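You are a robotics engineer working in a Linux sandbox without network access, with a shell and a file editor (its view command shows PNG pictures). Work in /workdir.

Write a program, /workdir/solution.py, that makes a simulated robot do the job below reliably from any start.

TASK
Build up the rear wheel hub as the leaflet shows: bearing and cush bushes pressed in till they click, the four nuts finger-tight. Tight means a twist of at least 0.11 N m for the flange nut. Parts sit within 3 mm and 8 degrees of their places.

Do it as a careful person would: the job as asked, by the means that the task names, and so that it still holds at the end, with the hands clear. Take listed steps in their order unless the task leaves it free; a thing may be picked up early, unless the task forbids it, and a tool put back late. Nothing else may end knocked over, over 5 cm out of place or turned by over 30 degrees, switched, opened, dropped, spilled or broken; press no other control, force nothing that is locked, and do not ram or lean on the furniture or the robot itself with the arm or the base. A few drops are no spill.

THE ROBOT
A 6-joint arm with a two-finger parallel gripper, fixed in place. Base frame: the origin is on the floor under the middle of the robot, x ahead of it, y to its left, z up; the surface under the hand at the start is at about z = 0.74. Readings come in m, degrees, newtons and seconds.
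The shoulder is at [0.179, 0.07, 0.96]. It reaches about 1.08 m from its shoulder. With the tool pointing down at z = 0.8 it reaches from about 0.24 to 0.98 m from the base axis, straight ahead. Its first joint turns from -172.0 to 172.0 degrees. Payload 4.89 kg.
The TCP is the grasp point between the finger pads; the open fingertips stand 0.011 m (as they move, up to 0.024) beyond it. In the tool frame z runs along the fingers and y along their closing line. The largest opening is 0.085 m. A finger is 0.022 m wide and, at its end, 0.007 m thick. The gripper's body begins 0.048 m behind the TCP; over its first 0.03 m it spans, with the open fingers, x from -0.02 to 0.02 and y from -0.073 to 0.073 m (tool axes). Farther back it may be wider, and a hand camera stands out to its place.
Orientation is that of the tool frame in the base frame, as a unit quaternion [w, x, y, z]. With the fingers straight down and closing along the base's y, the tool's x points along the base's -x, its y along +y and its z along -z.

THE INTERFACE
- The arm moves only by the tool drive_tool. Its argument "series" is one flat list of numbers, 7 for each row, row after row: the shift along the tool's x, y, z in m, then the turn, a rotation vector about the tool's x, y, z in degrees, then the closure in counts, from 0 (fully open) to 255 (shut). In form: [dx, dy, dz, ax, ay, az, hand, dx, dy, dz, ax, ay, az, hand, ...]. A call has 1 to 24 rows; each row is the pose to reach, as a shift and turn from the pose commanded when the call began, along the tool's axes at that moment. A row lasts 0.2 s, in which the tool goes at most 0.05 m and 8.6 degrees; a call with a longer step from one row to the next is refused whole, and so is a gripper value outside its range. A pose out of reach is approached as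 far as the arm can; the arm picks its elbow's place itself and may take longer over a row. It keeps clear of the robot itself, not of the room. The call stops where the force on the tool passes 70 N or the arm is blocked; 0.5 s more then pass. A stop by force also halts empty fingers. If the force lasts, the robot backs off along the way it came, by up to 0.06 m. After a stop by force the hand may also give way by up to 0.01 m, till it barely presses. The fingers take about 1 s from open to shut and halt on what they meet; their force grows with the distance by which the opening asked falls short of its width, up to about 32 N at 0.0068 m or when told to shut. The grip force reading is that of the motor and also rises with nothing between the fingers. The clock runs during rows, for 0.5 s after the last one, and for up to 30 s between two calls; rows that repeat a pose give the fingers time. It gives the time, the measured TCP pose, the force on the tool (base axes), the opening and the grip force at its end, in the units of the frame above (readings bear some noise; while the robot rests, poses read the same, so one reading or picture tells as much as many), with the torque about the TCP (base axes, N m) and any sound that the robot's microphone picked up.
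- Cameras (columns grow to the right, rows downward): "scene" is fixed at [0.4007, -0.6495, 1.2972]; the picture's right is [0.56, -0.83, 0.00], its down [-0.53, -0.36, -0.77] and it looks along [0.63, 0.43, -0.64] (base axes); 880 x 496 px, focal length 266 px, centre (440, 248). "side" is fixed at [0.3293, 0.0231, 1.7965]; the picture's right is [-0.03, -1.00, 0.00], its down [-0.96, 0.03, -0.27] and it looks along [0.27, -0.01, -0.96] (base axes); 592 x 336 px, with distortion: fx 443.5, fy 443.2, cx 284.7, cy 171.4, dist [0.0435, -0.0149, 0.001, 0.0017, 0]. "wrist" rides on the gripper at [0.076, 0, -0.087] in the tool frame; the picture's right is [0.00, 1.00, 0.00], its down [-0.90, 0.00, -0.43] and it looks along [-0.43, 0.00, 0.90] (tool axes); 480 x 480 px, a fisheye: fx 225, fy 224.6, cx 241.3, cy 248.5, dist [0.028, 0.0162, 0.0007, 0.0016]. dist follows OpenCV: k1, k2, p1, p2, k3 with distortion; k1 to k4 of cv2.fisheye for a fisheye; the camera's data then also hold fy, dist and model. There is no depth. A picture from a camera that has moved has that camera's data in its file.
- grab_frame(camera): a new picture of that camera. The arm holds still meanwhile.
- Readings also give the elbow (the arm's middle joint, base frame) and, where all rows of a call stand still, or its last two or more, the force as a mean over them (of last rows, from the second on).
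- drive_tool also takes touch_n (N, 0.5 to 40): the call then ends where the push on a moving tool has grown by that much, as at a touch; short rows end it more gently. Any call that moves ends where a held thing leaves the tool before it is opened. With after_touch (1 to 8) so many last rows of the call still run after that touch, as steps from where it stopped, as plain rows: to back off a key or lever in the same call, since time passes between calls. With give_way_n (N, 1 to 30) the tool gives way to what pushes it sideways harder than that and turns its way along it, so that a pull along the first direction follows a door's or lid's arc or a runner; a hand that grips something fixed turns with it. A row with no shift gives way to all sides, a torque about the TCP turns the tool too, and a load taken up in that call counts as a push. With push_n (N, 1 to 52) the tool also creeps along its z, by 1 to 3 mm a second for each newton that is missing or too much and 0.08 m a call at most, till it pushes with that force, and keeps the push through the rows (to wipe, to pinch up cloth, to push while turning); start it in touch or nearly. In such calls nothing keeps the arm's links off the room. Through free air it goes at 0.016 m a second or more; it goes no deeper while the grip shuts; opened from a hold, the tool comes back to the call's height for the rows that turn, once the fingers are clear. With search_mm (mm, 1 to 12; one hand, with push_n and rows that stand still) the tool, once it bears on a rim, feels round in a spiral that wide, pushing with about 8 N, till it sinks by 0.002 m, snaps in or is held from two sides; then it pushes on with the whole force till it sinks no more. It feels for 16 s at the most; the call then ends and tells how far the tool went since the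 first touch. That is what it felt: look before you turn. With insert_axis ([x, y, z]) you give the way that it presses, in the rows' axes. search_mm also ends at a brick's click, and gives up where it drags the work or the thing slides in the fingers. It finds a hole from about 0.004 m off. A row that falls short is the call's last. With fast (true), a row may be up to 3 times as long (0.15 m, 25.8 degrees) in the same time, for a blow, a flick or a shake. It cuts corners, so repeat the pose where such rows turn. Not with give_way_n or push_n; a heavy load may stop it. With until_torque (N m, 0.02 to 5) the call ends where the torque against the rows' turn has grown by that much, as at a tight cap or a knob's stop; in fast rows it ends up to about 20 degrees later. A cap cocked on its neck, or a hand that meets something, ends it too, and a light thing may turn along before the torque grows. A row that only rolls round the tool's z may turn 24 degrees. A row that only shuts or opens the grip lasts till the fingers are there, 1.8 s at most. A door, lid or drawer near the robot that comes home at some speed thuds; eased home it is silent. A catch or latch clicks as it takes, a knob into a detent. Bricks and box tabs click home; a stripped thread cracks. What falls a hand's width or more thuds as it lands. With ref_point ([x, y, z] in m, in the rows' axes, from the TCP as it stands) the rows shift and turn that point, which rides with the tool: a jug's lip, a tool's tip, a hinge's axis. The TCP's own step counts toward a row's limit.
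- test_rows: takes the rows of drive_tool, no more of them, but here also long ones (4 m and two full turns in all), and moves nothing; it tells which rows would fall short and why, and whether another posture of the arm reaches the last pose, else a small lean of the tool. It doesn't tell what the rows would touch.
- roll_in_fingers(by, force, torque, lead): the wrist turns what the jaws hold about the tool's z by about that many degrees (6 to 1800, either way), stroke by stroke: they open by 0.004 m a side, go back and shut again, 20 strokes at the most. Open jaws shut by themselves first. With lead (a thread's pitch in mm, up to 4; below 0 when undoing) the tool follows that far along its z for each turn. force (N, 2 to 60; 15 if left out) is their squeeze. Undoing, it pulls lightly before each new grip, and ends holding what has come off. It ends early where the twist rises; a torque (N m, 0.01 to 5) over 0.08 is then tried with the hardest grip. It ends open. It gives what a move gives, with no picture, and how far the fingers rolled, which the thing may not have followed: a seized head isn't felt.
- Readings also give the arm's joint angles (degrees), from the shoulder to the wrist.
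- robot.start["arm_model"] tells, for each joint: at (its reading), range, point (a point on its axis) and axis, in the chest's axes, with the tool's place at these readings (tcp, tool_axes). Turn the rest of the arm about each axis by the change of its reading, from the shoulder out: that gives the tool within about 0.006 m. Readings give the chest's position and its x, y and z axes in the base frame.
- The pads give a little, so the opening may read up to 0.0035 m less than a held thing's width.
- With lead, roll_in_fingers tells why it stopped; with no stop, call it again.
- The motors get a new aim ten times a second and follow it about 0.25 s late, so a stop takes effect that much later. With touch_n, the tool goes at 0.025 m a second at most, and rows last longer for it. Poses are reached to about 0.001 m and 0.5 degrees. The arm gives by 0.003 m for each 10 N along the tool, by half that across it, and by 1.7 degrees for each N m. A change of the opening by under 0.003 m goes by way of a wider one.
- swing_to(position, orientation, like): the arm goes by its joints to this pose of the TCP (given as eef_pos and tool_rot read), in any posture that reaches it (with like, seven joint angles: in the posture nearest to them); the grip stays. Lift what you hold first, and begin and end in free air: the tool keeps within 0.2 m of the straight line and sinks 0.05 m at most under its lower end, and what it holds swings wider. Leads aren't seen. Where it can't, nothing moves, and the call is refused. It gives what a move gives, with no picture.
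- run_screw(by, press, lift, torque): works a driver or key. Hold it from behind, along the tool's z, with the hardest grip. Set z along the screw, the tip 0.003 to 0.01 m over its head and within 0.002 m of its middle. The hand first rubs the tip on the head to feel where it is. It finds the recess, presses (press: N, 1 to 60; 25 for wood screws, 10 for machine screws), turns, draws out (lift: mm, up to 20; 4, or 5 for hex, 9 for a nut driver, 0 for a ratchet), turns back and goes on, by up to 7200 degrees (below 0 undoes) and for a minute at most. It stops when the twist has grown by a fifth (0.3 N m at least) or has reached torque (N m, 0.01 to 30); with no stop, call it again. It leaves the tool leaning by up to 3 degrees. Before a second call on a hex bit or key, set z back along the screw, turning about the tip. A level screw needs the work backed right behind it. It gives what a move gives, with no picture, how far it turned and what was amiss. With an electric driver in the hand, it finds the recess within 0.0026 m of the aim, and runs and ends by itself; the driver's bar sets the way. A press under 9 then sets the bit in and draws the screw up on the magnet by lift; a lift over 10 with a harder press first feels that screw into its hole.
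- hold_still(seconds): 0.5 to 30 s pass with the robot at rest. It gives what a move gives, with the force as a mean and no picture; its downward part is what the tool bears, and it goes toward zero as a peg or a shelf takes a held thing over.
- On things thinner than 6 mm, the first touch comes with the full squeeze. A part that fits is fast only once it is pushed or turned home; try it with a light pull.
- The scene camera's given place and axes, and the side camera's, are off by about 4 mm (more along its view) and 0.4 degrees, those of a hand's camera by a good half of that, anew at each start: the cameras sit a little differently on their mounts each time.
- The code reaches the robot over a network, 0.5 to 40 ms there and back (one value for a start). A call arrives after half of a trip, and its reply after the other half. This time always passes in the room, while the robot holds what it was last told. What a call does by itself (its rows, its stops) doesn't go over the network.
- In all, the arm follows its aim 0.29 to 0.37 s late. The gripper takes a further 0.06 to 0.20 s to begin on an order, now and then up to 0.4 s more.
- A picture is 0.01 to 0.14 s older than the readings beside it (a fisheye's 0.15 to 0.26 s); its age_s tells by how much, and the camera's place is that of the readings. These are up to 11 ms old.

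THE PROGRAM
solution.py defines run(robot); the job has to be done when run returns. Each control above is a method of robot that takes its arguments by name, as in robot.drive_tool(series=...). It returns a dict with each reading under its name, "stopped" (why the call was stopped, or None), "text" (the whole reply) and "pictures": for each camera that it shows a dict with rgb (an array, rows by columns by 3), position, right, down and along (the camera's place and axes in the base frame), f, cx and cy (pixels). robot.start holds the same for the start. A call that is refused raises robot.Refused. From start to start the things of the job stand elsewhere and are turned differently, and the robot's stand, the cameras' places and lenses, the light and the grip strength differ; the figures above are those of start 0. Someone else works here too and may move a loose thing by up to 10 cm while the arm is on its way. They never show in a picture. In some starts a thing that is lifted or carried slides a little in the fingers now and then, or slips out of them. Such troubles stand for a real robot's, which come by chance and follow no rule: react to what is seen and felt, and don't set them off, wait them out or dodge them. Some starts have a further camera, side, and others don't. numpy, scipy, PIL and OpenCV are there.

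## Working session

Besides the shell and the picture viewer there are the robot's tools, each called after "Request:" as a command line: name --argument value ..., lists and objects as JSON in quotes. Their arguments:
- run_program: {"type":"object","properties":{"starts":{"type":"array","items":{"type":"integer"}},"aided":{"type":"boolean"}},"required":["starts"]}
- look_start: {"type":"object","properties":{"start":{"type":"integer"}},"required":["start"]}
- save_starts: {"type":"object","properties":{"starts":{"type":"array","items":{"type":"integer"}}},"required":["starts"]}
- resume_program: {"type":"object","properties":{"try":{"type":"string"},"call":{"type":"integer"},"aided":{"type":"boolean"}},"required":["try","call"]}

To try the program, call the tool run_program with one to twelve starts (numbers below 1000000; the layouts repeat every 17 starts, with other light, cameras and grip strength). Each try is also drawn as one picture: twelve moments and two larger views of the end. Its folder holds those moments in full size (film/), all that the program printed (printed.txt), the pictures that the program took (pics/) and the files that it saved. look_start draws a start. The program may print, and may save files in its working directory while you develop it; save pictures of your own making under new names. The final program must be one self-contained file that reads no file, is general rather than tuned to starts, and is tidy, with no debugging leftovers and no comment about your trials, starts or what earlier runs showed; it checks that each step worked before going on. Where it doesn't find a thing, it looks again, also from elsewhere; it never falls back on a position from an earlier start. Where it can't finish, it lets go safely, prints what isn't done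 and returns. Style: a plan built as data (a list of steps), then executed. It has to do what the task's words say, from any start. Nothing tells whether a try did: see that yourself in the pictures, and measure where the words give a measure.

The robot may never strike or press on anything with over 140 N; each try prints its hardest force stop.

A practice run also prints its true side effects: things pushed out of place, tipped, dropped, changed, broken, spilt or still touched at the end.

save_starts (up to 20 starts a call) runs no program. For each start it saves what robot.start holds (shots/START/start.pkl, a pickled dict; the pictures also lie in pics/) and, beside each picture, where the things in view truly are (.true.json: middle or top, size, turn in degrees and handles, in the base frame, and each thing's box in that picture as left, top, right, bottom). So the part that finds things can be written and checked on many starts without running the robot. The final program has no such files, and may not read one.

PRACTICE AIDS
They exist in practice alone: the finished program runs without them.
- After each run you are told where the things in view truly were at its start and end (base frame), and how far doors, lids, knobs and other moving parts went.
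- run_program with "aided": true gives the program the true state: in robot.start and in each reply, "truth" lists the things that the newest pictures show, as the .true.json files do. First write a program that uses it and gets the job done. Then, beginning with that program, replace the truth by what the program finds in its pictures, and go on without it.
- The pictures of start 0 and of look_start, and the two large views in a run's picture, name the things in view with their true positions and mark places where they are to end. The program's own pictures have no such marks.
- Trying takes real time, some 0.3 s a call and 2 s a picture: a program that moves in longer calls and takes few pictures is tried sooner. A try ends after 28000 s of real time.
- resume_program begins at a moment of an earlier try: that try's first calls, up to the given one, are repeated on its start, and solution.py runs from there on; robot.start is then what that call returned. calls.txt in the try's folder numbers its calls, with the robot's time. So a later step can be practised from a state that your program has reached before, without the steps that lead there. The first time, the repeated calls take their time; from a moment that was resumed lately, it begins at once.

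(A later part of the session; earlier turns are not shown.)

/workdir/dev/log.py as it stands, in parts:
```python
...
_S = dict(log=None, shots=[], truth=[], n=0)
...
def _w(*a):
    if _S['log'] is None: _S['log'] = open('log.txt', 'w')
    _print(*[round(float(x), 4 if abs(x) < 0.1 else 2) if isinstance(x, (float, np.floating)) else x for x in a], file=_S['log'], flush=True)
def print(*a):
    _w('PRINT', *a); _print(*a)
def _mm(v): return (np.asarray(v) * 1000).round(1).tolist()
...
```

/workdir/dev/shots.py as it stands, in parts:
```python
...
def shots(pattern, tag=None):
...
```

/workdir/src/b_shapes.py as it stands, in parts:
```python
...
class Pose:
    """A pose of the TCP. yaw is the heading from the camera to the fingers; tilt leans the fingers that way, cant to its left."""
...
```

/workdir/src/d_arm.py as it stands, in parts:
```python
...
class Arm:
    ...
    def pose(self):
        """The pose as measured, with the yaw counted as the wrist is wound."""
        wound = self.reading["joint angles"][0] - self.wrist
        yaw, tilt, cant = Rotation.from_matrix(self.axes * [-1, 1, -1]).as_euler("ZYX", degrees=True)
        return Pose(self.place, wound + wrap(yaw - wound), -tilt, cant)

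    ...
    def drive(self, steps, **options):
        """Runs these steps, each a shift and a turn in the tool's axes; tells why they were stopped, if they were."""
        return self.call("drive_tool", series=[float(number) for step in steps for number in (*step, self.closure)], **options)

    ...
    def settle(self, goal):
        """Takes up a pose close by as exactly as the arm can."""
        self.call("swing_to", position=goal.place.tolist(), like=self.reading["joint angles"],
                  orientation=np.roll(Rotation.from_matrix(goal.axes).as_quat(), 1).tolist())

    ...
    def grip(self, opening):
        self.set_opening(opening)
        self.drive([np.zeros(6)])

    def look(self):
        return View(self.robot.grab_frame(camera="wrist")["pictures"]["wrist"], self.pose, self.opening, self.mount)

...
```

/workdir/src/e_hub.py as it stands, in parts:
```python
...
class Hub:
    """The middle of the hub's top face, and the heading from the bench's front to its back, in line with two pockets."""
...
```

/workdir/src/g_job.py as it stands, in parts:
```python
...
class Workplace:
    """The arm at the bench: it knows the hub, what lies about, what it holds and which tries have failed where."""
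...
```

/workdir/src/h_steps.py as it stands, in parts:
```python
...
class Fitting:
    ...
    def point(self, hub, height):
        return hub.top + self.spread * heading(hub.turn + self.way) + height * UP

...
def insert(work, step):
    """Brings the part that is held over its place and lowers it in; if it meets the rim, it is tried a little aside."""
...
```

```bash
cd /workdir; cat src/e_hub* src/f_bench*; cat dev/log.py dev/build.sh dev/sum.py dev/ed.py
```

```text
# ---------------------------------------------------------------- the hub


@dataclass
class Hub:
    """The middle of the hub's top face, and the heading from the bench's front to its back, in line with two pockets."""
    top: np.ndarray
    turn: float

    @property
    def table(self):
        return self.top[2] - HUB_HEIGHT

    def spot(self, back, left, height):
        """A point given from the hub's foot."""
        return self.top + back * heading(self.turn) + left * heading(self.turn + 90) + (height - HUB_HEIGHT) * UP

    def offsets(self, point):
        """How far a point lies behind the hub, and to its left."""
        return (point - self.top) @ heading(self.turn), (point - self.top) @ heading(self.turn + 90)

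    def solids(self, tiers):
        """Clouds of points round its plate, and round its body, which is given as tiers of (radius, height)."""
        plate = [self.spot(back, left, height) for back in np.linspace(-PLATE_HALF, PLATE_HALF, 9)
                 for left in np.linspace(-PLATE_HALF, PLATE_HALF, 9) for height in (0, PLATE_HEIGHT)]
        return plate, np.concatenate([circle(self.spot(0, 0, height), radius) for radius, height in tiers + [(tiers[0][0], 0)]])


def find_hub(arm):
    """Sweeps the room till the hub's holes show, and returns their rough place."""
    level = NOMINAL_TABLE + HUB_HEIGHT
    arm.set_opening(0.085)
    arm.move(Pose(at_height(arm.place, NOMINAL_TABLE + 0.36), arm.pose.yaw))
    for radius, bearings in ((0.55, (-65, -30, 5, 40)), (0.62, (-82, -48, -12, 22, 58))):
        bearings = sorted(bearings, reverse=bearing_of(arm.place) > np.mean(bearings))
        views = [arm.look_from(Pose(at_height(radius * heading(way), NOMINAL_TABLE + 0.36), way, 20)) for way in bearings]
        top, _, likeness = match_holes(views, brightness, Grid((0.45, 0), 0.85, 0.003), level, HUB_HOLES, 0.053, range(0, 90, 15))
        if likeness < 0.6:
            continue
        facing = bearing_of(top)
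        view = arm.look_from(Pose(top + 0.2 * UP, facing), Pose(top + 0.11 * UP, facing))
        top, turn, likeness = match_holes([view], brightness, Grid(top, 0.085, 0.001), level, HUB_HOLES, 0.053, range(0, 90, 3))
        if likeness > 0.5:
            return Hub(top, facing + wrap(turn - facing, 90))
        arm.move(Pose(top + 0.27 * UP, facing))
    raise Trouble("the hub is nowhere to be seen")


def measure_hub(arm, hub):
    """Touches the hub and views it all round, which gives both its place and the error of the camera's mount."""
    arm.set_opening(0)
    beside_pockets = hub.top + POCKET_RING * heading(hub.turn + 135)
    arm.move(Pose(beside_pockets + 0.05 * UP, hub.turn + 45))
    if not arm.feel(-0.045 * UP, 2):
        raise Trouble("the hub's top is not where it was seen")
    level = arm.place[2] - fingertip(0)
    arm.set_opening(0.085)
    hub = Hub(at_height(hub.top, level), hub.turn)
    views = [arm.look_from(Pose(hub.spot(back, left, HUB_HEIGHT + height), hub.turn + yaw)) for back, left, height, yaw in (
        (0, 0, 0.075, 45), (0, 0, 0.075, 120), (0, 0, 0.15, 90), (0, 0.08, 0.12, 0), (0, -0.08, 0.12, 0),
        (0, 0, 0.075, -40), (0, 0, 0.075, -120), (0, -0.06, 0.15, -90), (0, 0, 0.12, -20))]

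    def holes(view, values):
        view.correct(values[3:])
        return [view.project(circle(at_height(values, level) + centre, radius)) for centre, radius in mark_centres(HUB_HOLES, values[2])]

    fit = fit_outlines(views, holes, [*hub.top[:2], hub.turn, *np.zeros(6)], [0.002, 0.002, 2, *[0.002] * 3, *[0.005] * 3], (7, 3, 1.5))
    if fit.support < 0.5:
        raise Trouble("the hub's holes do not show clearly")
    arm.mount = fit.values[3:]
    return Hub(at_height(fit.values, level), fit.values[2])


# ---------------------------------------------------------------- the bench


def warmth(view, points):
    """Well over 0 on brass, well under 0 on blue."""
    return view.sample(view.tint, points) @ [1, -1]


def colour_of(views, part):
    points = part.to_room(np.concatenate([circle(up * part.kind.height * UP, out * part.kind.radius, 12)
                                          for up, out in ((1, 0.3), (1, 0.7), (0.6, 0.7), (0.3, 0.5))]))
    coldest, warmest = np.median([np.percentile(warmth(view, points), (20, 80)) for view in views], 0)
    return "blue" if coldest < -0.2 else "brass" if warmest > 0.35 else "black"


def has_seal(view, spot):
    """Whether the broad blue seal of a bearing shows there."""
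    return all(np.mean(warmth(view, circle(spot + BEARING.height * UP, radius)) < -0.2) > 0.75 for radius in (0.0105, 0.0145))


def fit_part(views, part, reaches):
    """The part as the views show it near where it is thought to be, and the share of its outline that fits."""
    def placed(values):
        return Part(part.kind, at_height(values, part.spot[2]), values[2], part.lean)

    def clouds(view, values):
        return [view.project(placed(values).to_room(points)) for points in part.kind.outlines]

    leeway = [0.003, 0.003, 15 if part.lean == LYING else 3 * part.kind.square]
    fit = fit_outlines(views, clouds, [*part.spot[:2], part.turn], leeway, reaches, against_table=not part.kind.marks)
    return placed(fit.values), fit.support


def recognise(views, spot, reaches, may_lie, expected=None):
    """The small part that stands or lies near this spot, and the share of its outline that fits."""
    def best_of(guesses):
        fits = [fit_part(views, guess, reaches) for guess in guesses if colour_of(views, guess) == guess.kind.colour]
        return max([(part, support) for part, support in fits if colour_of(views, part) == part.kind.colour],
                   key=lambda fit: fit[1] + 0.15 * (fit[0].kind is expected), default=(None, 0))

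    standing = best_of(Part(kind, spot) for kind in SMALL_KINDS)
    if standing[1] > 0.9 or not may_lie:
        return standing
    lying = best_of(Part(kind, spot, turn, LYING) for kind in (TUBE, BUSH, COLLAR, NUT)
                    for turn in range(0, 360 if kind is NUT else 180, 45))
    return lying if lying[1] > max(0.6, standing[1] + 0.12) else standing


def find_sprocket(views, grid, table, reaches):
    """The sprocket, on whichever rest it fits best, and the share of its outline that fits."""
    turns, fits = np.arange(0, 90, 3000 * grid.cell), [(None, 0)]
    for rest in SPROCKET_RESTS:
        top, turn, likeness = match_holes(views, greyness, grid, table + rest + SPROCKET.height, SPROCKET_HOLES, 0.066, turns)
        if likeness > 0.3:
            nearest = sorted(views, key=lambda view: apart(view.place, top))[:3]
            fits.append(fit_part(nearest, Part(SPROCKET, at_height(top, table + rest), turn), reaches))
    return max(fits, key=lambda fit: fit[1])


def turn_of_carrier(view, spot):
    """The rough turn of the carrier, from where its studs shine."""
    rings = spot + 0.036 * UP + (STUD_RING + np.linspace(-0.003, 0.003, 5))[:, None, None] * ring(180)
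    shine = np.where(view.shows(rings), view.sample(brightness(view), rings), np.nan)
    shine = np.nan_to_num(shine - np.nanmedian(shine)).mean(0).reshape(4, 45).sum(0)
    return 2 * ndimage.gaussian_filter1d(shine, 2, mode="wrap").argmax() - 45


def examine(view, part, table):
    """What a close view shows where this part is thought to be, and the share of its outline that fits."""
    reaches = (8, 3, 2)
    if part.kind is SPROCKET:
        return find_sprocket([view], Grid(part.spot, 0.085, 0.001), table, reaches[1:])
    if part.kind is CARRIER:
        spot = fit_part([view], Part(CARRIER_DISC, part.spot), reaches)[0].spot
        return fit_part([view], Part(CARRIER, spot, turn_of_carrier(view, spot)), reaches[1:])
    found, support = recognise([view], part.spot, reaches, part.lean == LYING, part.kind)
    return (None, 0) if found and found.kind is BEARING and not has_seal(view, found.spot) else (found, support)


def offset_in_fingers(view, part):
    """How far along the tool's x a part in the fingers shows from where it is thought to be; 0 if it is too dim to tell."""
    kind, across = part.kind, view.pose.axes[:, 0]
    if kind.square:
        found, support = fit_part([view], part, (5, 2))
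        return (found.spot - part.spot) @ across if support > 0.45 else math.inf
    offsets = np.arange(-0.007, 0.007, 0.0001)
    tops = (part.spot + kind.height * UP + offsets[:, None] * across)[:, None]
    outside, inside = (view.sample(brightness(view), tops + (kind.bore + more) * ring(40)).mean(1) for more in (0.0007, -0.0007))
    return offsets[np.argmax(outside - inside)] if np.max(outside - inside) > (0.6 if kind.colour == "black" else 0.25) else 0.0


def disc(radius, size=None):
    span = np.arange(-round(size or radius), round(size or radius) + 1)
    return (np.hypot(span, span[:, None]) <= radius).astype(np.uint8)


def large_patches(mask, side):
    """What of the mask a square of so many cells a side can cover, turned any way."""
    span = np.arange(-side, side + 1)
    squares = [np.maximum(np.abs(span * x + span[:, None] * y), np.abs(span * y - span[:, None] * x)) <= side / 2
               for x, y, _ in ring(40)[:10]]
    return np.any([cv2.morphologyEx(mask.astype(np.uint8), cv2.MORPH_OPEN, square.astype(np.uint8)) for square in squares], 0)


def peaks(image, size, least):
    return np.argwhere((image == ndimage.maximum_filter(image, size)) & (image > least))


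class Bench:
    """A map of the bench round the hub, made from views of it: the loose parts, and how high other things stand."""

    def __init__(self, hub, views, earlier=None):
        self.hub, self.views = hub, views
        self.grid = Grid(hub.top, 0.56, 0.002, hub.turn)
        self.points = self.grid.points(hub.table)
        self.back, self.left = hub.offsets(self.points)
        self.plate = np.maximum(np.abs(self.back), np.abs(self.left)) < PLATE_HALF + 0.002
        self.covered = np.maximum(self.hull(0.004), self.hull(0.018) * self.hull(0.03)) * ~self.plate
        self.large = large_patches(self.covered > 0.4, 24)
        sprocket, support = find_sprocket(views, Grid(hub.top, 0.5, 0.003), hub.table, (3, 2, 1.3))
        LOG("sprocket", None, support)
        found = self.find_carrier() + [sprocket] * int(support > 0.5) + self.find_small_parts(may_lie=bool(earlier))
        known = [part for part in earlier.parts if part.known] if earlier else []
        self.parts = [next((old for old in known if apart(old.spot, new.spot) < 0.004), new) for new in found]
        self.low = self.low_things()
        self.tall = earlier.tall if earlier else self.tall_things()

    def hull(self, height):
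        """How far each cell at this height is covered in all the views that show it."""
        points = self.points + height * UP
        return np.min([np.where(view.shows(points), view.sample(view.cover, points), 1) for view in self.views], 0).clip(0, 1)

    def around(self, point, radius):
        return np.hypot(*np.moveaxis(self.points - point, -1, 0)[:2]) <= radius

    def best_views(self, point):
        """The nearest views in which neither the hand nor the hub hides the point."""
        def hidden(view):
            ray = point + np.linspace(0, 0.4, 40)[:, None] * (view.place - point) - self.hub.top
            return np.any((np.hypot(ray[:, 0], ray[:, 1]) < 0.07) & (ray[:, 2] < 0.01)) or not view.shows(circle(point, 0.012)).all()
        return sorted((view for view in self.views if not hidden(view)), key=lambda view: apart(view.place, point))[:3]

    def find_small_parts(self, may_lie):
        small = self.covered * ~ndimage.binary_dilation(self.large, iterations=2) * (np.abs(self.left) < 0.53)
        parts = []
        for cell in peaks(cv2.GaussianBlur(small, (0, 0), 3.5), 11, 0.17):
            spot = self.grid.point(cell, self.hub.table)
            views = self.best_views(spot)
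            part, support = recognise(views, spot, (4, 2, 1.3), may_lie) if views else (None, 0)
            if support > 0.4 and all(apart(part.spot, other.spot) > 0.015 for other in parts):
                parts.append(part)
        return parts

    def find_carrier(self):
        covered = self.hull(0.022) * ~self.plate
        inner, rim = disc(26).astype(np.float32), (disc(37) - disc(30, 37)).astype(np.float32)
        roundness = cv2.filter2D(covered, -1, inner / inner.sum()) - cv2.filter2D(covered, -1, rim / rim.sum())
        return [Part(CARRIER, self.grid.point(cell, self.hub.table)) for cell in peaks(roundness, 30, 0.62)]

    def low_things(self):
        """The heights of what is neither a part nor the hub, all counted as low."""
        heights = np.where(self.covered > 0.4, 0.03, 0.0)
        for part in self.parts:
            if part.kind is SPROCKET:
                heights[self.around(part.spot, 0.125) & (heights > 0)] = 0.01
            else:
                heights[self.around(part.spot, 1.3 * part.spread + 0.004)] = 0
        return np.maximum(heights * ndimage.binary_opening(heights, disc(3)), self.plate * PLATE_HEIGHT).astype(np.float32)

    def tall_things(self):
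        """The heights of the wall and of the large things in front of it: leaflets, which lean back."""
        free = ndimage.binary_opening(self.low < 0.015, np.ones((3, 3)))
        wall = np.percentile(np.max(np.where(free, self.back, -1), 0), 75)
        standing = self.large & ~free & (self.back > 0.14) & (self.back < wall - 0.02) & (free.mean(0) > 0.2)
        front = ndimage.grey_erosion(np.min(np.where(standing, self.back, 1), 0), 5)
        return np.maximum(np.clip(2.9 * (self.back - front), 0, 0.28), self.back > wall).astype(np.float32)

    def heights(self, tiers, but):
        """How high things stand over the table, but for one part; tiers are (radius, height) of the hub as built so far."""
        heights = np.maximum(self.low, self.tall)
        things = [(self.hub.top, *tier) for tier in tiers] + [
            (part.spot, part.spread + 0.002, part.spot[2] - self.hub.table + part.height + 0.004) for part in self.parts if part is not but]
        for centre, radius, height in things:
            np.maximum(heights, height, out=heights, where=self.around(centre, radius))
        return heights


class Space:
    """The room round a part, for planning how to get at it."""

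    def __init__(self, bench, tiers, part):
        self.bench, self.grid, self.table = bench, bench.grid, bench.hub.table
        self.heights = bench.heights(tiers, part)
        self.margins = [cv2.dilate(self.heights + 0.002 * cells * (self.heights > 0.03), disc(cells)) for cells in (1, 3, 6)]
        self.room = ndimage.distance_transform_edt(self.heights == 0) * self.grid.cell

    def crowding(self, clouds):
        """A cost that grows as these clouds of points come nearer to other things, and is endless if they touch."""
        points = np.concatenate(clouds)
        heights, cells = points[:, 2] - self.table, self.grid.cells(points)
        return (math.inf, 1.5, 0.4, 0)[sum(np.all(heights > margin[cells]) for margin in self.margins)]

    def poor_sight(self, part, pose):
        """A cost for what hides a part from the camera at this pose, and for what shows behind it instead of the table."""
        camera = pose.to_room(CAMERA_PLACE)

        def blocked(height, span):
            rim = circle(part.spot + height * UP, part.spread + 0.002, 8)
            rays = rim + np.linspace(*span, 30)[:, None, None] * (camera - rim)
            return np.any((rays[..., 2] > self.table) & (rays[..., 2] < self.table + self.heights[self.grid.cells(rays)]), 0).mean()

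        return blocked(0.004, (0.05, 1)) + 2 * blocked(part.height, (0.02, 1)) + 1.5 * blocked(part.height, (-0.5, 0))

    def free_spot(self):
        """A roomy place within easy reach, not far from the hub."""
        bench = self.bench
        easy = bench.around(np.zeros(3), 0.75) & ~bench.around(np.zeros(3), 0.42) & (bench.back < 0.05)
        merit = np.where(easy, np.minimum(self.room, 0.11) - 0.1 * np.hypot(bench.back, bench.left), -1)
        return self.grid.point(np.unravel_index(merit.argmax(), merit.shape), self.table)


# ---- development log
import pickle
np.set_printoptions(precision=4, suppress=True, linewidth=200)
_NAMES = {'distance tube': TUBE, 'wheel bearing': BEARING, 'cush bush': BUSH, 'flange nut': NUT, 'axle collar': COLLAR, 'sprocket carrier': CARRIER, 'bright drive sprocket': SPROCKET}
_S = dict(log=None, shots=[], truth=[], n=0)
_print = print
def _w(*a):
    if _S['log'] is None: _S['log'] = open('log.txt', 'w')
    _print(*[round(float(x), 4 if abs(x) < 0.1 else 2) if isinstance(x, (float, np.floating)) else x for x in a], file=_S['log'], flush=True)
def print(*a):
    _w('PRINT', *a); _print(*a)
def _mm(v): return (np.asarray(v) * 1000).round(1).tolist()
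_call = Arm.call
def _logged(self, control, **k):
    r = _call(self, control, **k)
    _S['n'] += 1
    if self.reading.get('heard'): _w('      heard', self.reading['heard'], 'at', self.reading['clock'])
    if r and 'left the tool' in r and _S.get('work'): _drop(_S['work'])
    if r and 'as much as was ask' not in r: _w('      stop:', r[:90], 'at', self.reading['clock'], _mm(self.place))
    return r
Arm.call = _logged
def _look(self):
    r = self.robot.grab_frame(camera='wrist')
    _S['n'] += 1
    _S['truth'] = r.get('truth', [])
    _S['pic'] = r['pictures']['wrist']
    return View(r['pictures']['wrist'], self.pose, self.opening, self.mount)
Arm.look = _look
def _true(p, kind=None):
    T = [t for t in _S['truth'] if t['name'] in _NAMES and (kind is None or _NAMES[t['name']] is kind)]
    return min(T, key=lambda t: math.dist(t['centre'], p), default=None)
def _keep(tag, work, **k):
    a = work.arm
    _S['shots'].append(dict(tag=tag, pic=_S['pic'], place=a.place, axes=a.axes, yaw=a.pose.yaw, tilt=a.pose.tilt, cant=a.pose.cant, opening=a.opening, mount=a.mount, top=work.hub.top, turn=work.hub.turn, truth=_S['truth'], clock=a.reading['clock'], **k))
    with open('shots.pkl', 'ab') as f: pickle.dump(_S['shots'].pop(), f)
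def _drop(work):
    _w('      DROP', work.held and work.held.kind.name, 'offsets', _mm(work.hub.offsets(work.arm.place)), 'height', _mm(work.arm.place[2] - work.hub.table))
def LOG(tag, work, *a):
    if work is None: return _w('      ', tag, *a)
    _S['work'] = work
    arm = work.arm; t = '%5.0f #%d %s' % (arm.reading['clock'], _S['n'], tag)
    if tag == 'survey':
        _w(t, 'hub', work.hub.top, work.hub.turn, ' '.join(p.kind.name[-4:] + '_' * (p.lean == 90) for p in work.bench.parts))
    elif tag == 'inspect':
        part, found, support = a
        T = _true((found or part).spot)
        _keep(tag, work, kind=part.kind.name, foot=part.spot, lean=part.lean, pturn=part.turn)
        _w(t, part.kind.name, '->', found and found.kind.name, support, 'yaw/tilt', round(arm.pose.yaw), round(arm.pose.tilt), round(arm.pose.cant), 'at', (found or part).spot[:2], 'turn', found and found.turn, found and found.lean,
           *(['| true', T['name'], _mm((found or part).spot[:2] - T['centre'][:2]), T['yaw'], T['tilt']] if T else []))
    elif tag == 'took':
        _w(t, work.held.kind.name, 'opening', arm.opening, 'foot', _mm(work.held.middle), work.held.tilt, 'off', _mm(arm.place - a[0].place), 'yaw/tilt', a[0].yaw, a[0].tilt)
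    elif tag == 'inhand':
        h = work.held
        foot = h.part_at(arm.pose).spot
        _keep(tag, work, kind=h.kind.name, foot=foot, pturn=arm.pose.yaw + h.turn, hfoot=h.middle)
        T = _true(foot, h.kind)
        _w(t, 'opening', arm.opening, *(['true-thought', _mm((np.array(T['centre']) - foot - (T['size'][2] / 2 if T['tilt'] < 45 else 0) * UP) @ arm.axes), 'turn', wrap(T['yaw'] - arm.pose.yaw - h.turn, 90) * h.kind.square, 'tilt', T['tilt']] if T else []))
    elif tag == 'lowered':
        h = work.held
        _w(t, a[0].name, 'reached', a[1] * 1000, 'off', _mm(h.part_at(arm.pose).spot - a[0].point(work.hub, a[1]))[:2], 'F', arm.reading['contact_force'])
    elif tag in ('bore', 'slide'):
        h = work.held; T = _true(h.part_at(arm.pose).middle, h.kind)
        _keep(tag, work, kind=h.kind.name, middle=h.middle.copy(), value=a[0])
        _w(t, a[0], *(['true', _mm((np.array(T['centre']) - h.part_at(arm.pose).middle) @ arm.axes), 'tilt', T['tilt']] if T else []))
    elif tag == 'top':
        _w(t, a[0], 'N excess', a[1] * 1000, 'clicks', arm.clicks)
    elif tag == 'stroke':
        r = arm.reading
        _w(t, round(a[1]), _mm(arm.place - a[0].point(work.hub, 0)), 'lean', _mm(arm.axes[:2, 2]), 'F', r['contact_force'], 'T', r['torque'], 'op', r['opening'], 'STOP' if a[2] else '')
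    elif tag in ('trouble', 'end') and work.hub:
        arm.look(); _keep(tag, work)
        _w(t, 'clicks', arm.clicks, [(x['name'][-4:], x['centre'], x['tilt']) for x in _S['truth'] if x['name'] in _NAMES and (x['tilt'] > 2 or tag == 'end' and apart(x['centre'], work.hub.top) > 0.06)])
    else:
        _w(t, *a)
#!/bin/bash
cd /workdir
if [ "$1" = final ]; then cat src/[a-z]_*.py | grep -v '^ *LOG(' > solution.py; else cat src/[a-z]_*.py dev/log.py $1 > solution.py; fi
python3 -c "import solution" && wc -l solution.py
import glob,sys,re
for d in sorted(glob.glob('/workdir/runs/%s*'%sys.argv[1]),key=lambda d:int(d.split('start')[1])):
    try: L=open(d+'/log.txt').read().splitlines()
    except OSError: print(d,'no log'); continue
    n=int(d.split('start')[1]); tw=[l.split('T [')[1].split(']')[0].split(', ')[2]+'@'+l.split('stroke ')[1].split()[0] for l in L if l.rstrip().endswith('STOP')]
    print('==',n,'layout',n%17,'pops',sum(l.count('pop') for l in L if 'heard' in l),'twists',*tw,'|',L[-1][:150])
    for i,l in enumerate(L):
        if re.search(r'PRINT|DROP|drag|stop:|thud|crack| trouble .*\(',l): print('    ',i+1,l[:210])
def sub(p,a,b):
    p='/workdir/src/'+p if '/' not in p else p
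    s=open(p).read(); assert s.count(a)==1,(p,a[:60],s.count(a)); open(p,'w').write(s.replace(a,b))
def cut(p,a,b,new):
    p='/workdir/src/'+p if '/' not in p else p
    s=open(p).read(); i=s.index(a); j=s.index(b,i) if b else len(s); open(p,'w').write(s[:i]+new+s[j:])
```

```bash
cd /workdir; grep -n -A70 "lowered flange nut 1" runs/029_start75/log.txt | cut -c1-220 | head -130
```

```text
76:  381 #234 lowered flange nut 1 reached 23.8 off [-0.2, -0.0] F [-0.1, 0.6, -0.9]
77-      heard pop at 383.1
78-  383 #235 stroke 178 [0.2, 0.1, 53.4] lean [9.3, -3.7] F [3.9, -3.6, 3.0] T [-0.07, -0.05, 0.02] op 0.0148 
79-  389 #238 regrip 0.0149 10.7
80-  393 #239 stroke 479 [-0.3, 0.5, 52.3] lean [1.1, -2.6] F [-0.7, -0.1, 4.2] T [-0.03, 0.02, -0.01] op 0.0149 
81-      heard pop, snap at 398.4
82-  398 #242 regrip 0.0148 11.8
83-      heard snap at 401.6
84-  402 #243 stroke 780 [-0.4, 0.4, 51.3] lean [0.4, -4.5] F [1.3, -1.4, 4.4] T [-0.02, -0.02, 0.01] op 0.0148 
85-      heard pop at 407.6
86-  408 #246 regrip 0.0148 12.3
87-  411 #247 stroke 1081 [-0.1, 0.4, 49.8] lean [5.6, -2.2] F [0.7, -0.6, 3.5] T [-0.03, 0.02, 0.03] op 0.0148 
88-  416 #250 regrip 0.0146 13.2
89-  419 #251 stroke 1382 [-0.2, 0.5, 49.0] lean [-0.7, -1.9] F [0.4, -3.0, 3.1] T [-0.04, -0.01, 0.0] op 0.0146 
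90-  425 #254 regrip 0.0147 11.9
91-      heard pop at 427.9
92-  428 #255 stroke 1683 [-0.4, 0.6, 47.8] lean [-4.8, 4.1] F [-2.4, 0.9, 3.7] T [0.02, 0.04, 0.03] op 0.0147 
93-  434 #258 regrip 0.0151 12.5
94-      heard pop at 437.1
95-  437 #259 stroke 1983 [-0.4, 0.6, 47.6] lean [4.8, -4.1] F [2.9, -0.1, 2.3] T [0.03, -0.11, -0.03] op 0.0151 
96-      heard snap, snap at 438.5
97-      heard pop, snap at 443.1
98-  443 #262 regrip 0.0151 41.8
99-  445 #263 stroke 2080 [-0.5, 0.3, 47.1] lean [1.6, -2.3] F [-0.2, -2.8, 4.0] T [0.02, 0.01, 0.01] op 0.0151 
100-  446 #264 stroke 2098 [-0.5, 0.4, 47.1] lean [3.8, -7.6] F [2.3, -2.1, 4.1] T [-0.03, 0.0, 0.01] op 0.0151 
101-  446 #265 stroke 2116 [-0.5, 0.5, 47.0] lean [3.5, -6.3] F [2.0, -2.4, 3.7] T [-0.18, 0.01, 0.01] op 0.0151 
102-  447 #266 stroke 2135 [-0.4, 0.5, 47.0] lean [0.8, -5.6] F [-0.5, -3.2, 1.8] T [-0.01, 0.0, 0.02] op 0.0151 
103-  448 #267 stroke 2152 [-0.3, 0.5, 46.9] lean [-0.0, -2.8] F [-0.7, -1.4, 4.0] T [0.04, 0.02, 0.0] op 0.0151 
104-  449 #268 stroke 2170 [-0.4, 0.5, 46.9] lean [1.2, -1.6] F [3.0, -0.8, 1.9] T [0.04, 0.04, 0.16] op 0.0151 
105-  449 #269 stroke 2176 [-0.4, 0.6, 46.8] lean [2.1, -3.4] F [1.9, -0.7, 3.2] T [-0.02, -0.04, 0.17] op 0.0151 
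106-  450 #270 stroke 2181 [-0.4, 0.7, 46.7] lean [5.7, -5.9] F [2.5, 0.0, 2.2] T [0.01, -0.03, 0.12] op 0.0151 
107-  451 #271 stroke 2193 [-0.1, 0.6, 46.5] lean [4.5, -0.2] F [2.6, -0.3, 3.4] T [0.0, 0.0, -0.01] op 0.0146 
108-  452 #272 stroke 2211 [-0.3, 0.3, 46.3] lean [-3.9, -1.0] F [-0.2, -1.2, 2.1] T [0.03, -0.07, 0.2] op 0.0134 STOP
109-  458 #276 inspect flange nut -> flange nut 1.0 yaw/tilt -149 0 0 at [ 0.724  -0.3345] turn 0.0 0 | true flange nut [-0.0, 0.5] 14.0 0
110-  463 #281 bore -0.0043
111-  463 #281 took flange nut opening 0.013 foot [-4.5, 0.0, 25.0] 0.0 off [-0.1, 0.4, 1.3] yaw/tilt -148.8 0
112-  474 #287 inspect flange nut -> flange nut 1.0 yaw/tilt -53 0 0 at [ 0.3152 -0.4134] turn 0.0 0 | true flange nut [0.2, 0.6] 97.0 0
113-  480 #292 bore -0.0006
114-  480 #292 took flange nut opening 0.0132 foot [-0.7, 0.0, 23.7] 0.0 off [-0.2, 0.2, 0.0] yaw/tilt -48.67 0
115-  484 #295 slide -0.0001
116-  484 #295 inhand opening 0.0132 true-thought [-0.0, -0.2, 0.1] turn 0.0 tilt 1
117-      heard snap at 487.9
118-  488 #297 lowered flange nut 2 reached 23.4 off [0.0, -0.4] F [-2.0, 0.1, 0.4]
119-  490 #298 stroke 184 [-0.3, -0.3, 52.4] lean [4.3, 4.6] F [1.9, -0.6, 3.8] T [0.0, 0.02, 0.01] op 0.0129 
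120-  496 #301 regrip 0.0127 6.7
121-  499 #302 stroke 485 [-0.9, 0.7, 51.5] lean [-0.8, -1.8] F [-2.9, -1.1, 4.2] T [-0.07, 0.05, 0.0] op 0.0127 
122-  505 #305 regrip 0.0128 3.8
123-  508 #306 stroke 786 [-0.6, 0.3, 49.9] lean [0.8, 1.8] F [0.8, -2.7, 0.2] T [-0.09, 0.01, 0.02] op 0.0128 
124-  513 #309 regrip 0.0127 3.9
125-  516 #310 stroke 1086 [-0.4, -0.0, 48.3] lean [0.8, 1.8] F [0.3, -0.7, 0.0] T [-0.03, -0.01, -0.02] op 0.0131 
126-  522 #313 regrip 0.0132 4.7
127-  525 #314 stroke 1386 [-0.5, 0.1, 47.1] lean [-0.1, 4.5] F [-1.9, 1.4, -0.6] T [-0.02, 0.02, 0.01] op 0.0132 
128-  530 #317 regrip 0.0128 4.0
129-  534 #318 stroke 1686 [-0.7, 0.5, 46.9] lean [1.8, -0.8] F [-0.1, 0.8, 1.8] T [0.01, 0.03, 0.05] op 0.0131 
130-  539 #321 regrip 0.0131 3.6
131-  542 #322 stroke 1986 [-0.8, 0.5, 45.9] lean [1.8, -0.8] F [-0.3, -0.9, -0.6] T [0.03, -0.04, -0.02] op 0.0131 
132-  547 #325 regrip 0.0126 41.6
133-  549 #326 stroke 2080 [-0.4, 0.2, 46.4] lean [2.4, 1.5] F [2.3, 0.4, 2.7] T [0.03, 0.04, 0.06] op 0.0126 
134-  550 #327 stroke 2098 [-0.4, 0.2, 46.4] lean [2.6, 1.2] F [0.3, 0.5, 3.0] T [0.0, 0.01, 0.0] op 0.0126 
135-  550 #328 stroke 2116 [-0.4, 0.3, 46.3] lean [3.5, -2.0] F [0.4, -2.3, 2.3] T [0.02, 0.06, 0.0] op 0.0126 
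136-  552 #329 stroke 2134 [-0.4, 0.4, 46.2] lean [0.3, -2.8] F [-0.1, -3.6, 2.5] T [-0.21, 0.0, 0.0] op 0.0126 
137-  552 #330 stroke 2152 [-0.4, 0.4, 46.2] lean [1.2, -4.3] F [-0.2, -0.6, 2.5] T [-0.02, 0.01, -0.02] op 0.0126 
138-  553 #331 stroke 2170 [-0.5, 0.5, 46.3] lean [-0.6, -2.8] F [0.6, 0.0, 4.9] T [0.04, 0.03, 0.16] op 0.0126 
139-  554 #332 stroke 2176 [-0.5, 0.5, 46.3] lean [-0.7, -2.7] F [1.3, -0.4, 5.4] T [-0.01, 0.01, 0.24] op 0.0126 STOP
140-  561 #336 inspect axle collar -> flange nut 1.0 yaw/tilt -122 0 0 at [ 0.6917 -0.2791] turn 0.0 0 | true flange nut [0.7, 0.9] -52.0 0
141-  567 #341 bore -0.0002
142-  567 #341 took flange nut opening 0.0148 foot [0.7, -0.0, 23.0] 0.0 off [-0.2, -1.0, -0.7] yaw/tilt -121.97 0
143-  572 #344 slide -0.0003
144-  572 #344 inhand opening 0.0148 true-thought [-0.5, -0.3, 0.1] turn 0.0 tilt 1
145-  575 #346 lowered flange nut 3 reached 23.79 off [-0.2, -0.3] F [0.5, 0.5, -1.1]
146-      heard pop, pop, pop at 577.4
```

```bash
cd /workdir; ls -t dev | head -60; ls runs; ls runs/029_start75; cat dev/res.py dev/x_res.py; grep -l "give_way\|roll_in_fingers" dev/*.py runs/*/solution.py
```

```text
t23.py
t11.py
log.py
t21.py
t22.py
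t20.py
t19.py
t18.py
ds.py
t17.py
sum.py
t16.py
t15.py
t14.py
t13.py
t12.py
src_v2
t8.py
io_.py
ed.py
shots.py
src_v1
t10.py
t9.py
x_res.py
res.py
x1.py
build.sh
t7.py
t5.py
t6.py
collect.py
t4.py
t3.py
t2.py
t1.py
base2.py
base.py
fix0b.npy
m2.py
fix0.npy
m1.py
vis0.py
sheet.py
002_start16
003_start0
004_start0
005_start0
006_start0
007_start0
008_start0
009_start0
010_start0
011_start0
012_start0
013_start0
014_start0
015_start0
016_start0
017_start17
017_start18
017_start19
017_start20
017_start21
017_start22
017_start23
017_start24
017_start25
017_start26
017_start27
017_start28
018_start29
018_start30
018_start31
018_start32
018_start33
019_start34
019_start45
020_start34
020_start35
020_start36
020_start37
020_start38
020_start44
020_start45
020_start47
020_start49
020_start50
021_start34
022_start52
022_start53
022_start54
022_start55
022_start61
022_start62
022_start64
022_start66
023_start53
024_start53
025_start53
026_start53
027_start78
027_start79
028_start78
029_start72
029_start73
029_start74
029_start75
029_start76
029_start77
029_start80
029_start82
029_start84
029_start95
029_start96
calls.txt
film
film.png
log.txt
pics
printed.txt
shots.pkl
solution.py
"""res.py TRY FIRST_STEP [LAST] -> dev/x_res.py: a run() that goes on from that step of the plan."""
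import sys; sys.path.insert(0,'/workdir/dev')
from shots import shots
s=shots(sys.argv[1])[0]; i=int(sys.argv[2]); j=int(sys.argv[3]) if len(sys.argv)>3 else 99
open('/workdir/dev/x_res.py','w').write(f'''
_init = Workplace.__init__
def _resumed(self, robot):
    robot.start.setdefault('arm_model', {{'point': [[0.06, 0, 0]]}})
    _init(self, robot)
    self.arm.mount = np.array({s['mount'].tolist()})
    self.arm.clicks = min({i} - 1, 5)
    self.tiers += [step.tier for step in _PLAN[:{i}] if step.tier]
Workplace.__init__ = _resumed
find_hub = lambda *a: None
measure_hub = lambda *a: Hub(np.array({s['top'].tolist()}), {s['turn']})
_PLAN = PLAN
PLAN = PLAN[{i}:{j}]
''')

_init = Workplace.__init__
def _resumed(self, robot):
    robot.start.setdefault('arm_model', {'point': [[0.06, 0, 0]]})
    _init(self, robot)
    self.arm.mount = np.array([0.003022342322341182, 0.0003393455767745178, -0.0024644344807839237, -0.0011314309943173929, 0.004551562046303991, 0.0028127708576013554])
    self.arm.clicks = min(8 - 1, 5)
    self.tiers += [step.tier for step in _PLAN[:8] if step.tier]
Workplace.__init__ = _resumed
find_hub = lambda *a: None
measure_hub = lambda *a: Hub(np.array([0.8102027134372135, -0.020610831116615342, 0.8280666691169264]), -0.07562673664023302)
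_PLAN = PLAN
PLAN = PLAN[8:12]
runs/010_start0/solution.py
runs/012_start0/solution.py
runs/014_start0/solution.py
```

```bash
cd /workdir; for d in runs/029_*; do echo == $d; python3 - $d <<'E'
import sys,re
L=open(sys.argv[1]+'/log.txt').read().splitlines()
out=[]
for i,l in enumerate(L):
    if 'heard' in l and 'pop' in l:
        j=i+1
        while j<len(L) and ('heard' in L[j] or 'stop:' in L[j]): j+=1
        w=L[j].split()
        out.append(w[2]+(':'+w[3] if w[2]=='stroke' else '')+'x%d'%l.count('pop'))
print(*out)
E
done
```

```text
== runs/029_start72
topx2
== runs/029_start73

== runs/029_start74
topx1 loweredx1
== runs/029_start75
stroke:178x1 regripx1 regripx1 stroke:1683x1 stroke:1983x1 regripx1 stroke:179x3 stroke:480x1 regripx1 regripx1 regripx1 stroke:1983x1 stroke:2181x3 stroke:2080x2 stroke:2116x1
== runs/029_start76
loweredx1 regripx1 regripx1 stroke:2170x1
== runs/029_start77
stroke:182x2 regripx1
== runs/029_start80
topx1
== runs/029_start82
stroke:170x3 regripx1 regripx1 stroke:1370x1 loweredx1 stroke:176x3 regripx1 stroke:776x1 stroke:1077x1 stroke:1377x1 regripx1 stroke:1978x1 stroke:2079x2 stroke:170x2
== runs/029_start84
topx2 stroke:167x1 stroke:769x1 stroke:2080x3 stroke:174x3 regripx1 stroke:776x1 stroke:172x3 stroke:473x2 stroke:1073x1 stroke:1373x2 stroke:1674x1 regripx1 stroke:2080x2 stroke:2116x1 stroke:2134x1 stroke:2188x1
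== runs/029_start95
stroke:180x4 stroke:2174x1 stroke:2134x1 stroke:2170x1 stroke:2205x3 stroke:2202x1
== runs/029_start96
stroke:189x2 regripx2 stroke:1690x2 regripx1 stroke:2202x2 topx1 topx1
```

```bash
cd /workdir; sed -n 222,240p runs/029_start75/calls.txt | cut -c1-200; sed -n 68,77p runs/029_start75/log.txt | cut -c1-200; for n in 72 73 74 75 76 77 80 82 84 95 96; do echo == $n; grep -B0 -A2 "inhand opening 0.01[2-5]" runs/029_start$n/log.txt | grep -v heard | grep "inhand\|lowered" | cut -c1-130; done | head -100
```

```text
222 345.5 s grab_frame
223 366.3 s drive_tool
224 366.3 s grab_frame
225 367.9 s drive_tool
226 368.7 s swing_to
227 370.3 s drive_tool
228 371.5 s drive_tool
229 371.5 s grab_frame
230 372.5 s drive_tool
231 376.9 s drive_tool
232 376.9 s grab_frame
233 377.8 s swing_to
234 380.9 s drive_tool
235 383.1 s drive_tool
236 385.1 s drive_tool
237 388.2 s drive_tool
238 389.4 s drive_tool
239 392.6 s drive_tool
240 394.0 s drive_tool
PRINT flange nut 1: the fingers missed the flange nut
  325 #207 trouble clicks 5 []
  346 #222 survey hub [ 0.4528 -0.5513  0.8279] -45.07 llar ring ring  nut llar llar  nut llar llar
  366 #224 inspect flange nut -> flange nut 1.0 yaw/tilt -137 0 0 at [ 0.647  -0.4723] turn 0.0 0 | true flange nut [0.0, 0.7] 44.0 0
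  372 #229 bore -0.0001
  372 #229 took flange nut opening 0.0148 foot [-0.8, -0.0, 24.4] 0.0 off [1.0, 0.0, 0.7] yaw/tilt -136.13 0
  377 #232 slide -0.0009
  377 #232 inhand opening 0.0148 true-thought [-0.5, 0.4, -0.2] turn 0.0 tilt 0
  381 #234 lowered flange nut 1 reached 23.8 off [-0.2, -0.0] F [-0.1, 0.6, -0.9]
      heard pop at 383.1
== 72
  342 #205 inhand opening 0.0147 true-thought [0.2, -0.1, -0.1] turn 0.0 tilt 1
  345 #207 lowered flange nut 1 reached 23.6 off [0.3, -0.5] F [0.3, 0.5, 0.1]
  440 #255 inhand opening 0.0132 true-thought [0.7, -0.3, -0.4] turn 0.0 tilt 0
  444 #257 lowered flange nut 2 reached 23.4 off [-0.2, 0.1] F [-0.5, 0.3, -0.2]
  544 #307 inhand opening 0.0131 true-thought [1.0, -0.2, -0.5] turn 0.0 tilt 1
  548 #309 lowered flange nut 3 reached 23.4 off [-0.0, -0.2] F [-0.1, -0.4, -0.3]
  642 #356 inhand opening 0.0132 true-thought [0.3, -0.5, 0.2] turn 0.0 tilt 0
  645 #358 lowered flange nut 4 reached 23.5 off [-0.1, 0.2] F [-0.1, 0.3, -2.1]
== 73
  333 #204 inhand opening 0.0131 true-thought [0.2, -0.0, -0.0] turn 0.0 tilt 1
  337 #206 lowered flange nut 1 reached 23.1 off [0.3, 0.1] F [0.7, 0.5, -1.0]
  459 #267 inhand opening 0.0147 true-thought [1.1, 0.2, 0.3] turn -0.0 tilt 1
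  462 #269 lowered flange nut 2 reached 23.7 off [0.2, -0.1] F [0.4, -0.2, -0.7]
  556 #318 inhand opening 0.0148 true-thought [-0.1, -0.0, -0.5] turn 0.0 tilt 0
  560 #320 lowered flange nut 3 reached 23.7 off [0.1, 0.2] F [-0.5, -0.2, -0.5]
  679 #382 inhand opening 0.0126 true-thought [1.1, 0.0, 0.3] turn -0.0 tilt 1
  683 #384 lowered flange nut 4 reached 23.6 off [0.2, -0.3] F [-0.1, -0.9, -1.7]
== 74
  448 #259 inhand opening 0.0132 true-thought [0.4, -0.5, -0.3] turn -0.0 tilt 1
  452 #261 lowered flange nut 1 reached 23.5 off [0.2, 0.1] F [1.0, 0.7, -1.0]
  543 #309 inhand opening 0.0132 true-thought [0.9, 0.0, 0.1] turn -0.0 tilt 1
  546 #311 lowered flange nut 2 reached 23.3 off [0.1, -0.2] F [-0.3, -0.8, -2.3]
  640 #362 inhand opening 0.0151 true-thought [0.5, -0.1, -0.4] turn -0.0 tilt 1
  644 #364 lowered flange nut 3 reached 23.7 off [0.2, 0.0] F [-0.6, 0.3, 0.2]
  735 #412 inhand opening 0.0147 true-thought [0.5, 0.3, -0.4] turn 0.0 tilt 1
  739 #414 lowered flange nut 4 reached 23.5 off [-0.1, -0.2] F [-2.1, 0.5, -3.2]
== 75
  377 #232 inhand opening 0.0148 true-thought [-0.5, 0.4, -0.2] turn 0.0 tilt 0
  381 #234 lowered flange nut 1 reached 23.8 off [-0.2, -0.0] F [-0.1, 0.6, -0.9]
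  484 #295 inhand opening 0.0132 true-thought [-0.0, -0.2, 0.1] turn 0.0 tilt 1
  488 #297 lowered flange nut 2 reached 23.4 off [0.0, -0.4] F [-2.0, 0.1, 0.4]
  572 #344 inhand opening 0.0148 true-thought [-0.5, -0.3, 0.1] turn 0.0 tilt 1
  575 #346 lowered flange nut 3 reached 23.79 off [-0.2, -0.3] F [0.5, 0.5, -1.1]
  678 #408 inhand opening 0.0127 true-thought [0.7, 0.4, -0.8] turn 0.0 tilt 1
  681 #410 lowered flange nut 4 reached 23.3 off [0.2, -0.6] F [-0.2, -0.4, -0.3]
== 76
  392 #239 inhand opening 0.0127 true-thought [-0.0, -0.6, 0.3] turn 0.0 tilt 1
  396 #241 lowered flange nut 1 reached 23.4 off [-0.2, 0.0] F [-0.6, -0.3, -2.0]
  508 #298 inhand opening 0.0134 true-thought [0.5, 0.4, 0.1] turn 0.0 tilt 0
  512 #300 lowered flange nut 2 reached 23.6 off [-0.2, 0.5] F [-0.3, -0.6, -0.8]
  603 #348 inhand opening 0.0134 true-thought [0.2, 0.7, -0.0] turn 0.0 tilt 0
  607 #350 lowered flange nut 3 reached 23.6 off [0.1, -0.0] F [-0.7, 1.5, 0.2]
  714 #412 inhand opening 0.0131 true-thought [0.3, -0.7, -0.5] turn -0.0 tilt 0
  718 #414 lowered flange nut 4 reached 23.4 off [0.2, -0.1] F [-0.5, -0.6, -0.4]
== 77
  509 #285 inhand opening 0.0127 true-thought [0.5, 0.3, -0.7] turn -0.0 tilt 1
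  513 #287 lowered flange nut 1 reached 23.1 off [-0.2, 0.1] F [0.2, 0.9, 0.0]
  606 #334 inhand opening 0.0147 true-thought [0.5, -0.2, 0.2] turn -0.0 tilt 1
  610 #336 lowered flange nut 2 reached 23.3 off [-0.1, -0.4] F [-0.1, -0.4, -1.6]
  721 #394 inhand opening 0.0129 true-thought [1.0, 0.3, -0.1] turn -0.0 tilt 1
  725 #396 lowered flange nut 3 reached 23.6 off [-0.2, 0.3] F [-0.6, -1.2, -0.7]
  818 #443 inhand opening 0.0145 true-thought [0.1, 0.5, 0.6] turn 0.0 tilt 0
  822 #445 lowered flange nut 4 reached 23.8 off [0.3, 0.0] F [0.7, 0.1, -0.3]
== 80
  602 #323 inhand opening 0.0127 true-thought [0.6, -0.2, -0.5] turn 0.0 tilt 0
  605 #325 lowered flange nut 1 reached 23.5 off [0.1, 0.3] F [0.0, 1.1, -0.3]
  754 #404 inhand opening 0.0134 true-thought [1.0, 0.4, 0.3] turn 0.0 tilt 1
  757 #406 lowered flange nut 2 reached 23.4 off [-0.1, 0.2] F [-1.6, -0.6, -2.6]
  980 #506 inhand opening 0.0147 true-thought [0.4, -0.1, 0.2] turn -0.0 tilt 1
  984 #508 lowered flange nut 3 reached 23.4 off [-0.2, 0.3] F [-1.2, -0.2, 0.5]
 1109 #574 inhand opening 0.0145 true-thought [0.5, 0.6, -0.3] turn -0.0 tilt 0
 1113 #576 lowered flange nut 4 reached 23.7 off [0.4, -0.1] F [2.1, 0.0, -1.3]
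== 82
  336 #205 inhand opening 0.015 true-thought [-0.7, -0.1, 0.2] turn 0.0 tilt 0
  339 #207 lowered flange nut 1 reached 23.6 off [0.4, 0.1] F [0.9, -0.7, -1.3]
  438 #256 inhand opening 0.0128 true-thought [0.4, 0.1, -0.4] turn -0.0 tilt 0
  442 #258 lowered flange nut 2 reached 23.71 off [0.1, -0.0] F [0.0, -1.0, 0.0]
  543 #308 inhand opening 0.0148 true-thought [-0.1, 0.2, -0.4] turn -0.0 tilt 0
  547 #310 lowered flange nut 3 reached 23.7 off [0.0, -0.1] F [0.8, 0.8, -0.8]
  637 #356 inhand opening 0.0132 true-thought [0.4, -0.4, -0.2] turn -0.0 tilt 0
  641 #358 lowered flange nut 4 reached 23.5 off [-0.2, -0.4] F [-1.6, -0.4, 0.0]
== 84
  468 #280 inhand opening 0.0132 true-thought [0.7, 0.3, -0.2] turn 0.0 tilt 1
  472 #282 lowered flange nut 1 reached 25.21 off [0.5, -0.3] F [-1.1, -0.3, -1.0]
  473 #283 lowered flange nut 1 reached 25.31 off [0.5, -0.3] F [-0.2, 0.6, -0.1]
  602 #348 inhand opening 0.0148 true-thought [-0.1, -0.0, -0.1] turn 0.0 tilt 1
  606 #350 lowered flange nut 2 reached 23.5 off [0.7, 0.3] F [1.3, -1.4, -1.2]
  695 #396 inhand opening 0.0147 true-thought [0.5, 0.1, 0.1] turn 0.0 tilt 1
  698 #398 lowered flange nut 3 reached 23.8 off [0.2, -0.0] F [0.5, -1.7, -1.8]
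  895 #497 inhand opening 0.013 true-thought [0.7, 0.0, 0.1] turn 0.0 tilt 1
  899 #499 lowered flange nut 4 reached 24.1 off [0.3, -0.1] F [-0.2, 0.8, 0.4]
== 95
  354 #214 inhand opening 0.0151 true-thought [0.7, 0.3, -0.1] turn 0.0 tilt 0
  358 #216 lowered flange nut 1 reached 24.1 off [-0.3, 0.7] F [-1.6, 1.3, 0.5]
  446 #263 inhand opening 0.0149 true-thought [1.3, 0.3, -0.4] turn -0.0 tilt 0
  450 #265 lowered flange nut 2 reached 23.5 off [0.2, -0.0] F [-0.3, 0.0, 0.5]
  572 #326 inhand opening 0.013 true-thought [0.7, 0.0, 0.4] turn 0.0 tilt 1
  575 #328 lowered flange nut 3 reached 23.8 off [0.2, -0.1] F [0.1, 0.1, -0.2]
  669 #376 inhand opening 0.015 true-thought [1.9, -0.2, 0.6] turn -0.0 tilt 0
  673 #378 lowered flange nut 4 reached 24.0 off [-0.0, -0.3] F [1.1, -0.8, -1.3]
== 96
  489 #275 inhand opening 0.0149 true-thought [-0.4, 0.1, -0.1] turn -0.0 tilt 0
  493 #277 lowered flange nut 1 reached 24.0 off [0.0, 0.1] F [-0.5, 0.3, -0.1]
  623 #340 inhand opening 0.0134 true-thought [-0.0, -0.2, -0.1] turn 0.0 tilt 0
  627 #342 lowered flange nut 2 reached 23.7 off [-0.1, -0.3] F [0.6, -0.5, -3.2]
  737 #404 inhand opening 0.0149 true-thought [-0.0, 0.1, -0.4] turn 0.0 tilt 1
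  741 #406 lowered flange nut 3 reached 23.51 off [0.2, 0.2] F [-0.3, -0.5, 0.4]
  833 #454 inhand opening 0.0147 true-thought [-0.9, -0.4, 0.2] turn 0.0 tilt 1
  837 #456 lowered flange nut 4 reached 23.6 off [0.3, -0.3] F [-1.2, 0.0, -0.1]
```

```bash
cd /workdir; cat > dev/res.py <<'E'
"""res.py TRY FIRST_STEP [LAST] -> dev/x_res.py: a run() that goes on from that step of the plan."""
import sys; sys.path.insert(0,'/workdir/dev')
from shots import shots
s=shots(sys.argv[1])[0]; i=int(sys.argv[2]); j=int(sys.argv[3]) if len(sys.argv)>3 else 99
open('/workdir/dev/x_res.py','w').write(f'''
_init = Workplace.__init__
def _resumed(self, robot):
    robot.start.setdefault('arm_model', {{'point': [[0.06, 0, 0]]}})
    _init(self, robot)
    self.arm.mount = np.array({s['mount'].tolist()})
    self.arm.clicks = self.catches = max(0, min({i} - 1, 5))
    self.tiers += [step.tier for step in _PLAN[:{i}] if getattr(step, 'tier', ())]
Workplace.__init__ = _resumed
find_hub = lambda *a: None
measure_hub = lambda *a: Hub(np.array({s['top'].tolist()}), {s['turn']})
_PLAN = PLAN
PLAN = PLAN[{i}:{j}]
''')
E
python3 dev/res.py 029_start75 8 12; cat > dev/x2.py <<'E'

def run(robot):
    work = Workplace(robot); arm = work.arm; work.hub = measure_hub(); step = _PLAN[8]
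    arm.closure = 255
    def show(tag):
        r = arm.reading
        _w('%6.1f' % r['clock'], tag, _mm(arm.place - step.point(work.hub, 0)), 'wrist', arm.wrist, 'F', r['contact_force'], 'T', r['torque'], 'op', r['opening'], r['grasp_force'], 'clicks', arm.clicks)
    def still(n=4): arm.drive([np.zeros(6)] * n)
    still(); show('start')
    arm.grip(0.024); still(); show('open')
    arm.look(); _w([t for t in _S['truth'] if math.dist(t['centre'], step.point(work.hub, 0.03)) < 0.015])
    arm.settle(Pose(step.point(work.hub, 0.0535), arm.pose.yaw)); still(); show('settled')
    arm.grip(0.0115); still(); show('gripped')
    for k in range(7):
        arm.drive([(0, 0, 0.0002 + 0.0008 * (k == 0), 0, 0, 23.9)] * 5); show('roll')
    arm.grip(0); still(); show('hard')
    for d in ((1, 0), (-1, 0), (0, 1), (0, -1)):
        v = np.array([*d, 0.]) * 0.0003
        for k in range(5):
            arm.drive([(*(v @ arm.axes), 0, 0, 0)] * 5); show('push %s' % (d,))
        arm.drive([(*(-5 * v @ arm.axes * min(1, k / 3)), 0, 0, 0) for k in range(1, 7)]); show('back')
E
cat dev/x_res.py dev/x2.py > dev/x.py; dev/build.sh dev/x.py
```

```text
1417 solution.py
```

Request:
resume_program --try "029_start75" --call 234 --aided true

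```text
start 75: the program ran to its end; ended at 444 s after 41 calls; force stops 0; side effects: rh nut1 is still touched; picture: runs/030_start75/film.png
truly, at the start (base frame, m): distance tube middle [0.365, -0.484, 0.762], turned 122.0 degrees; sprocket carrier middle [0.368, -0.754, 0.761], turned -144.0 degrees; bright drive sprocket middle [0.562, -0.356, 0.757], turned -126.0 degrees; axle collar middle [0.518, -0.666, 0.75], turned -165.0 degrees; wheel bearing middle [0.564, -0.59, 0.746], turned -36.0 degrees; cush bush middle [0.409, -0.414, 0.752], turned -28.0 degrees; cush bush middle [0.249, -0.842, 0.752], turned -161.0 degrees; cush bush middle [0.241, -0.777, 0.752], turned -122.0 degrees; cush bush middle [0.195, -0.85, 0.752], turned -114.0 degrees; flange nut middle [0.791, -0.347, 0.746], turned 40.0 degrees; flange nut middle [0.683, -0.51, 0.746], turned 46.0 degrees; flange nut middle [0.691, -0.28, 0.746], turned -52.0 degrees; flange nut middle [0.724, -0.335, 0.746], turned 14.0 degrees; sprocket board middle [0.562, -0.356, 0.747], turned -126.0 degrees
truly, at the end (base frame, m): distance tube middle [0.453, -0.552, 0.793], turned -91.0 degrees; sprocket carrier middle [0.453, -0.552, 0.833], turned -135.0 degrees; bright drive sprocket middle [0.453, -0.551, 0.841], turned -135.0 degrees; axle collar middle [0.518, -0.666, 0.75], turned -165.0 degrees; wheel bearing middle [0.453, -0.552, 0.822], turned -36.0 degrees; cush bush middle [0.479, -0.578, 0.818], turned -34.0 degrees; cush bush middle [0.426, -0.525, 0.818], turned -163.0 degrees; cush bush middle [0.479, -0.525, 0.818], turned -119.0 degrees; cush bush middle [0.426, -0.578, 0.818], turned -105.0 degrees; flange nut middle [0.791, -0.347, 0.746], turned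 40.0 degrees; flange nut middle [0.496, -0.552, 0.857], turned -34.0 degrees; flange nut middle [0.691, -0.28, 0.746], turned -52.0 degrees; flange nut middle [0.724, -0.335, 0.746], turned 14.0 degrees; sprocket board middle [0.562, -0.356, 0.747], turned -126.0 degrees; hub leaflet middle [0.707, -0.7, 0.873], turned -137.0 degrees
```

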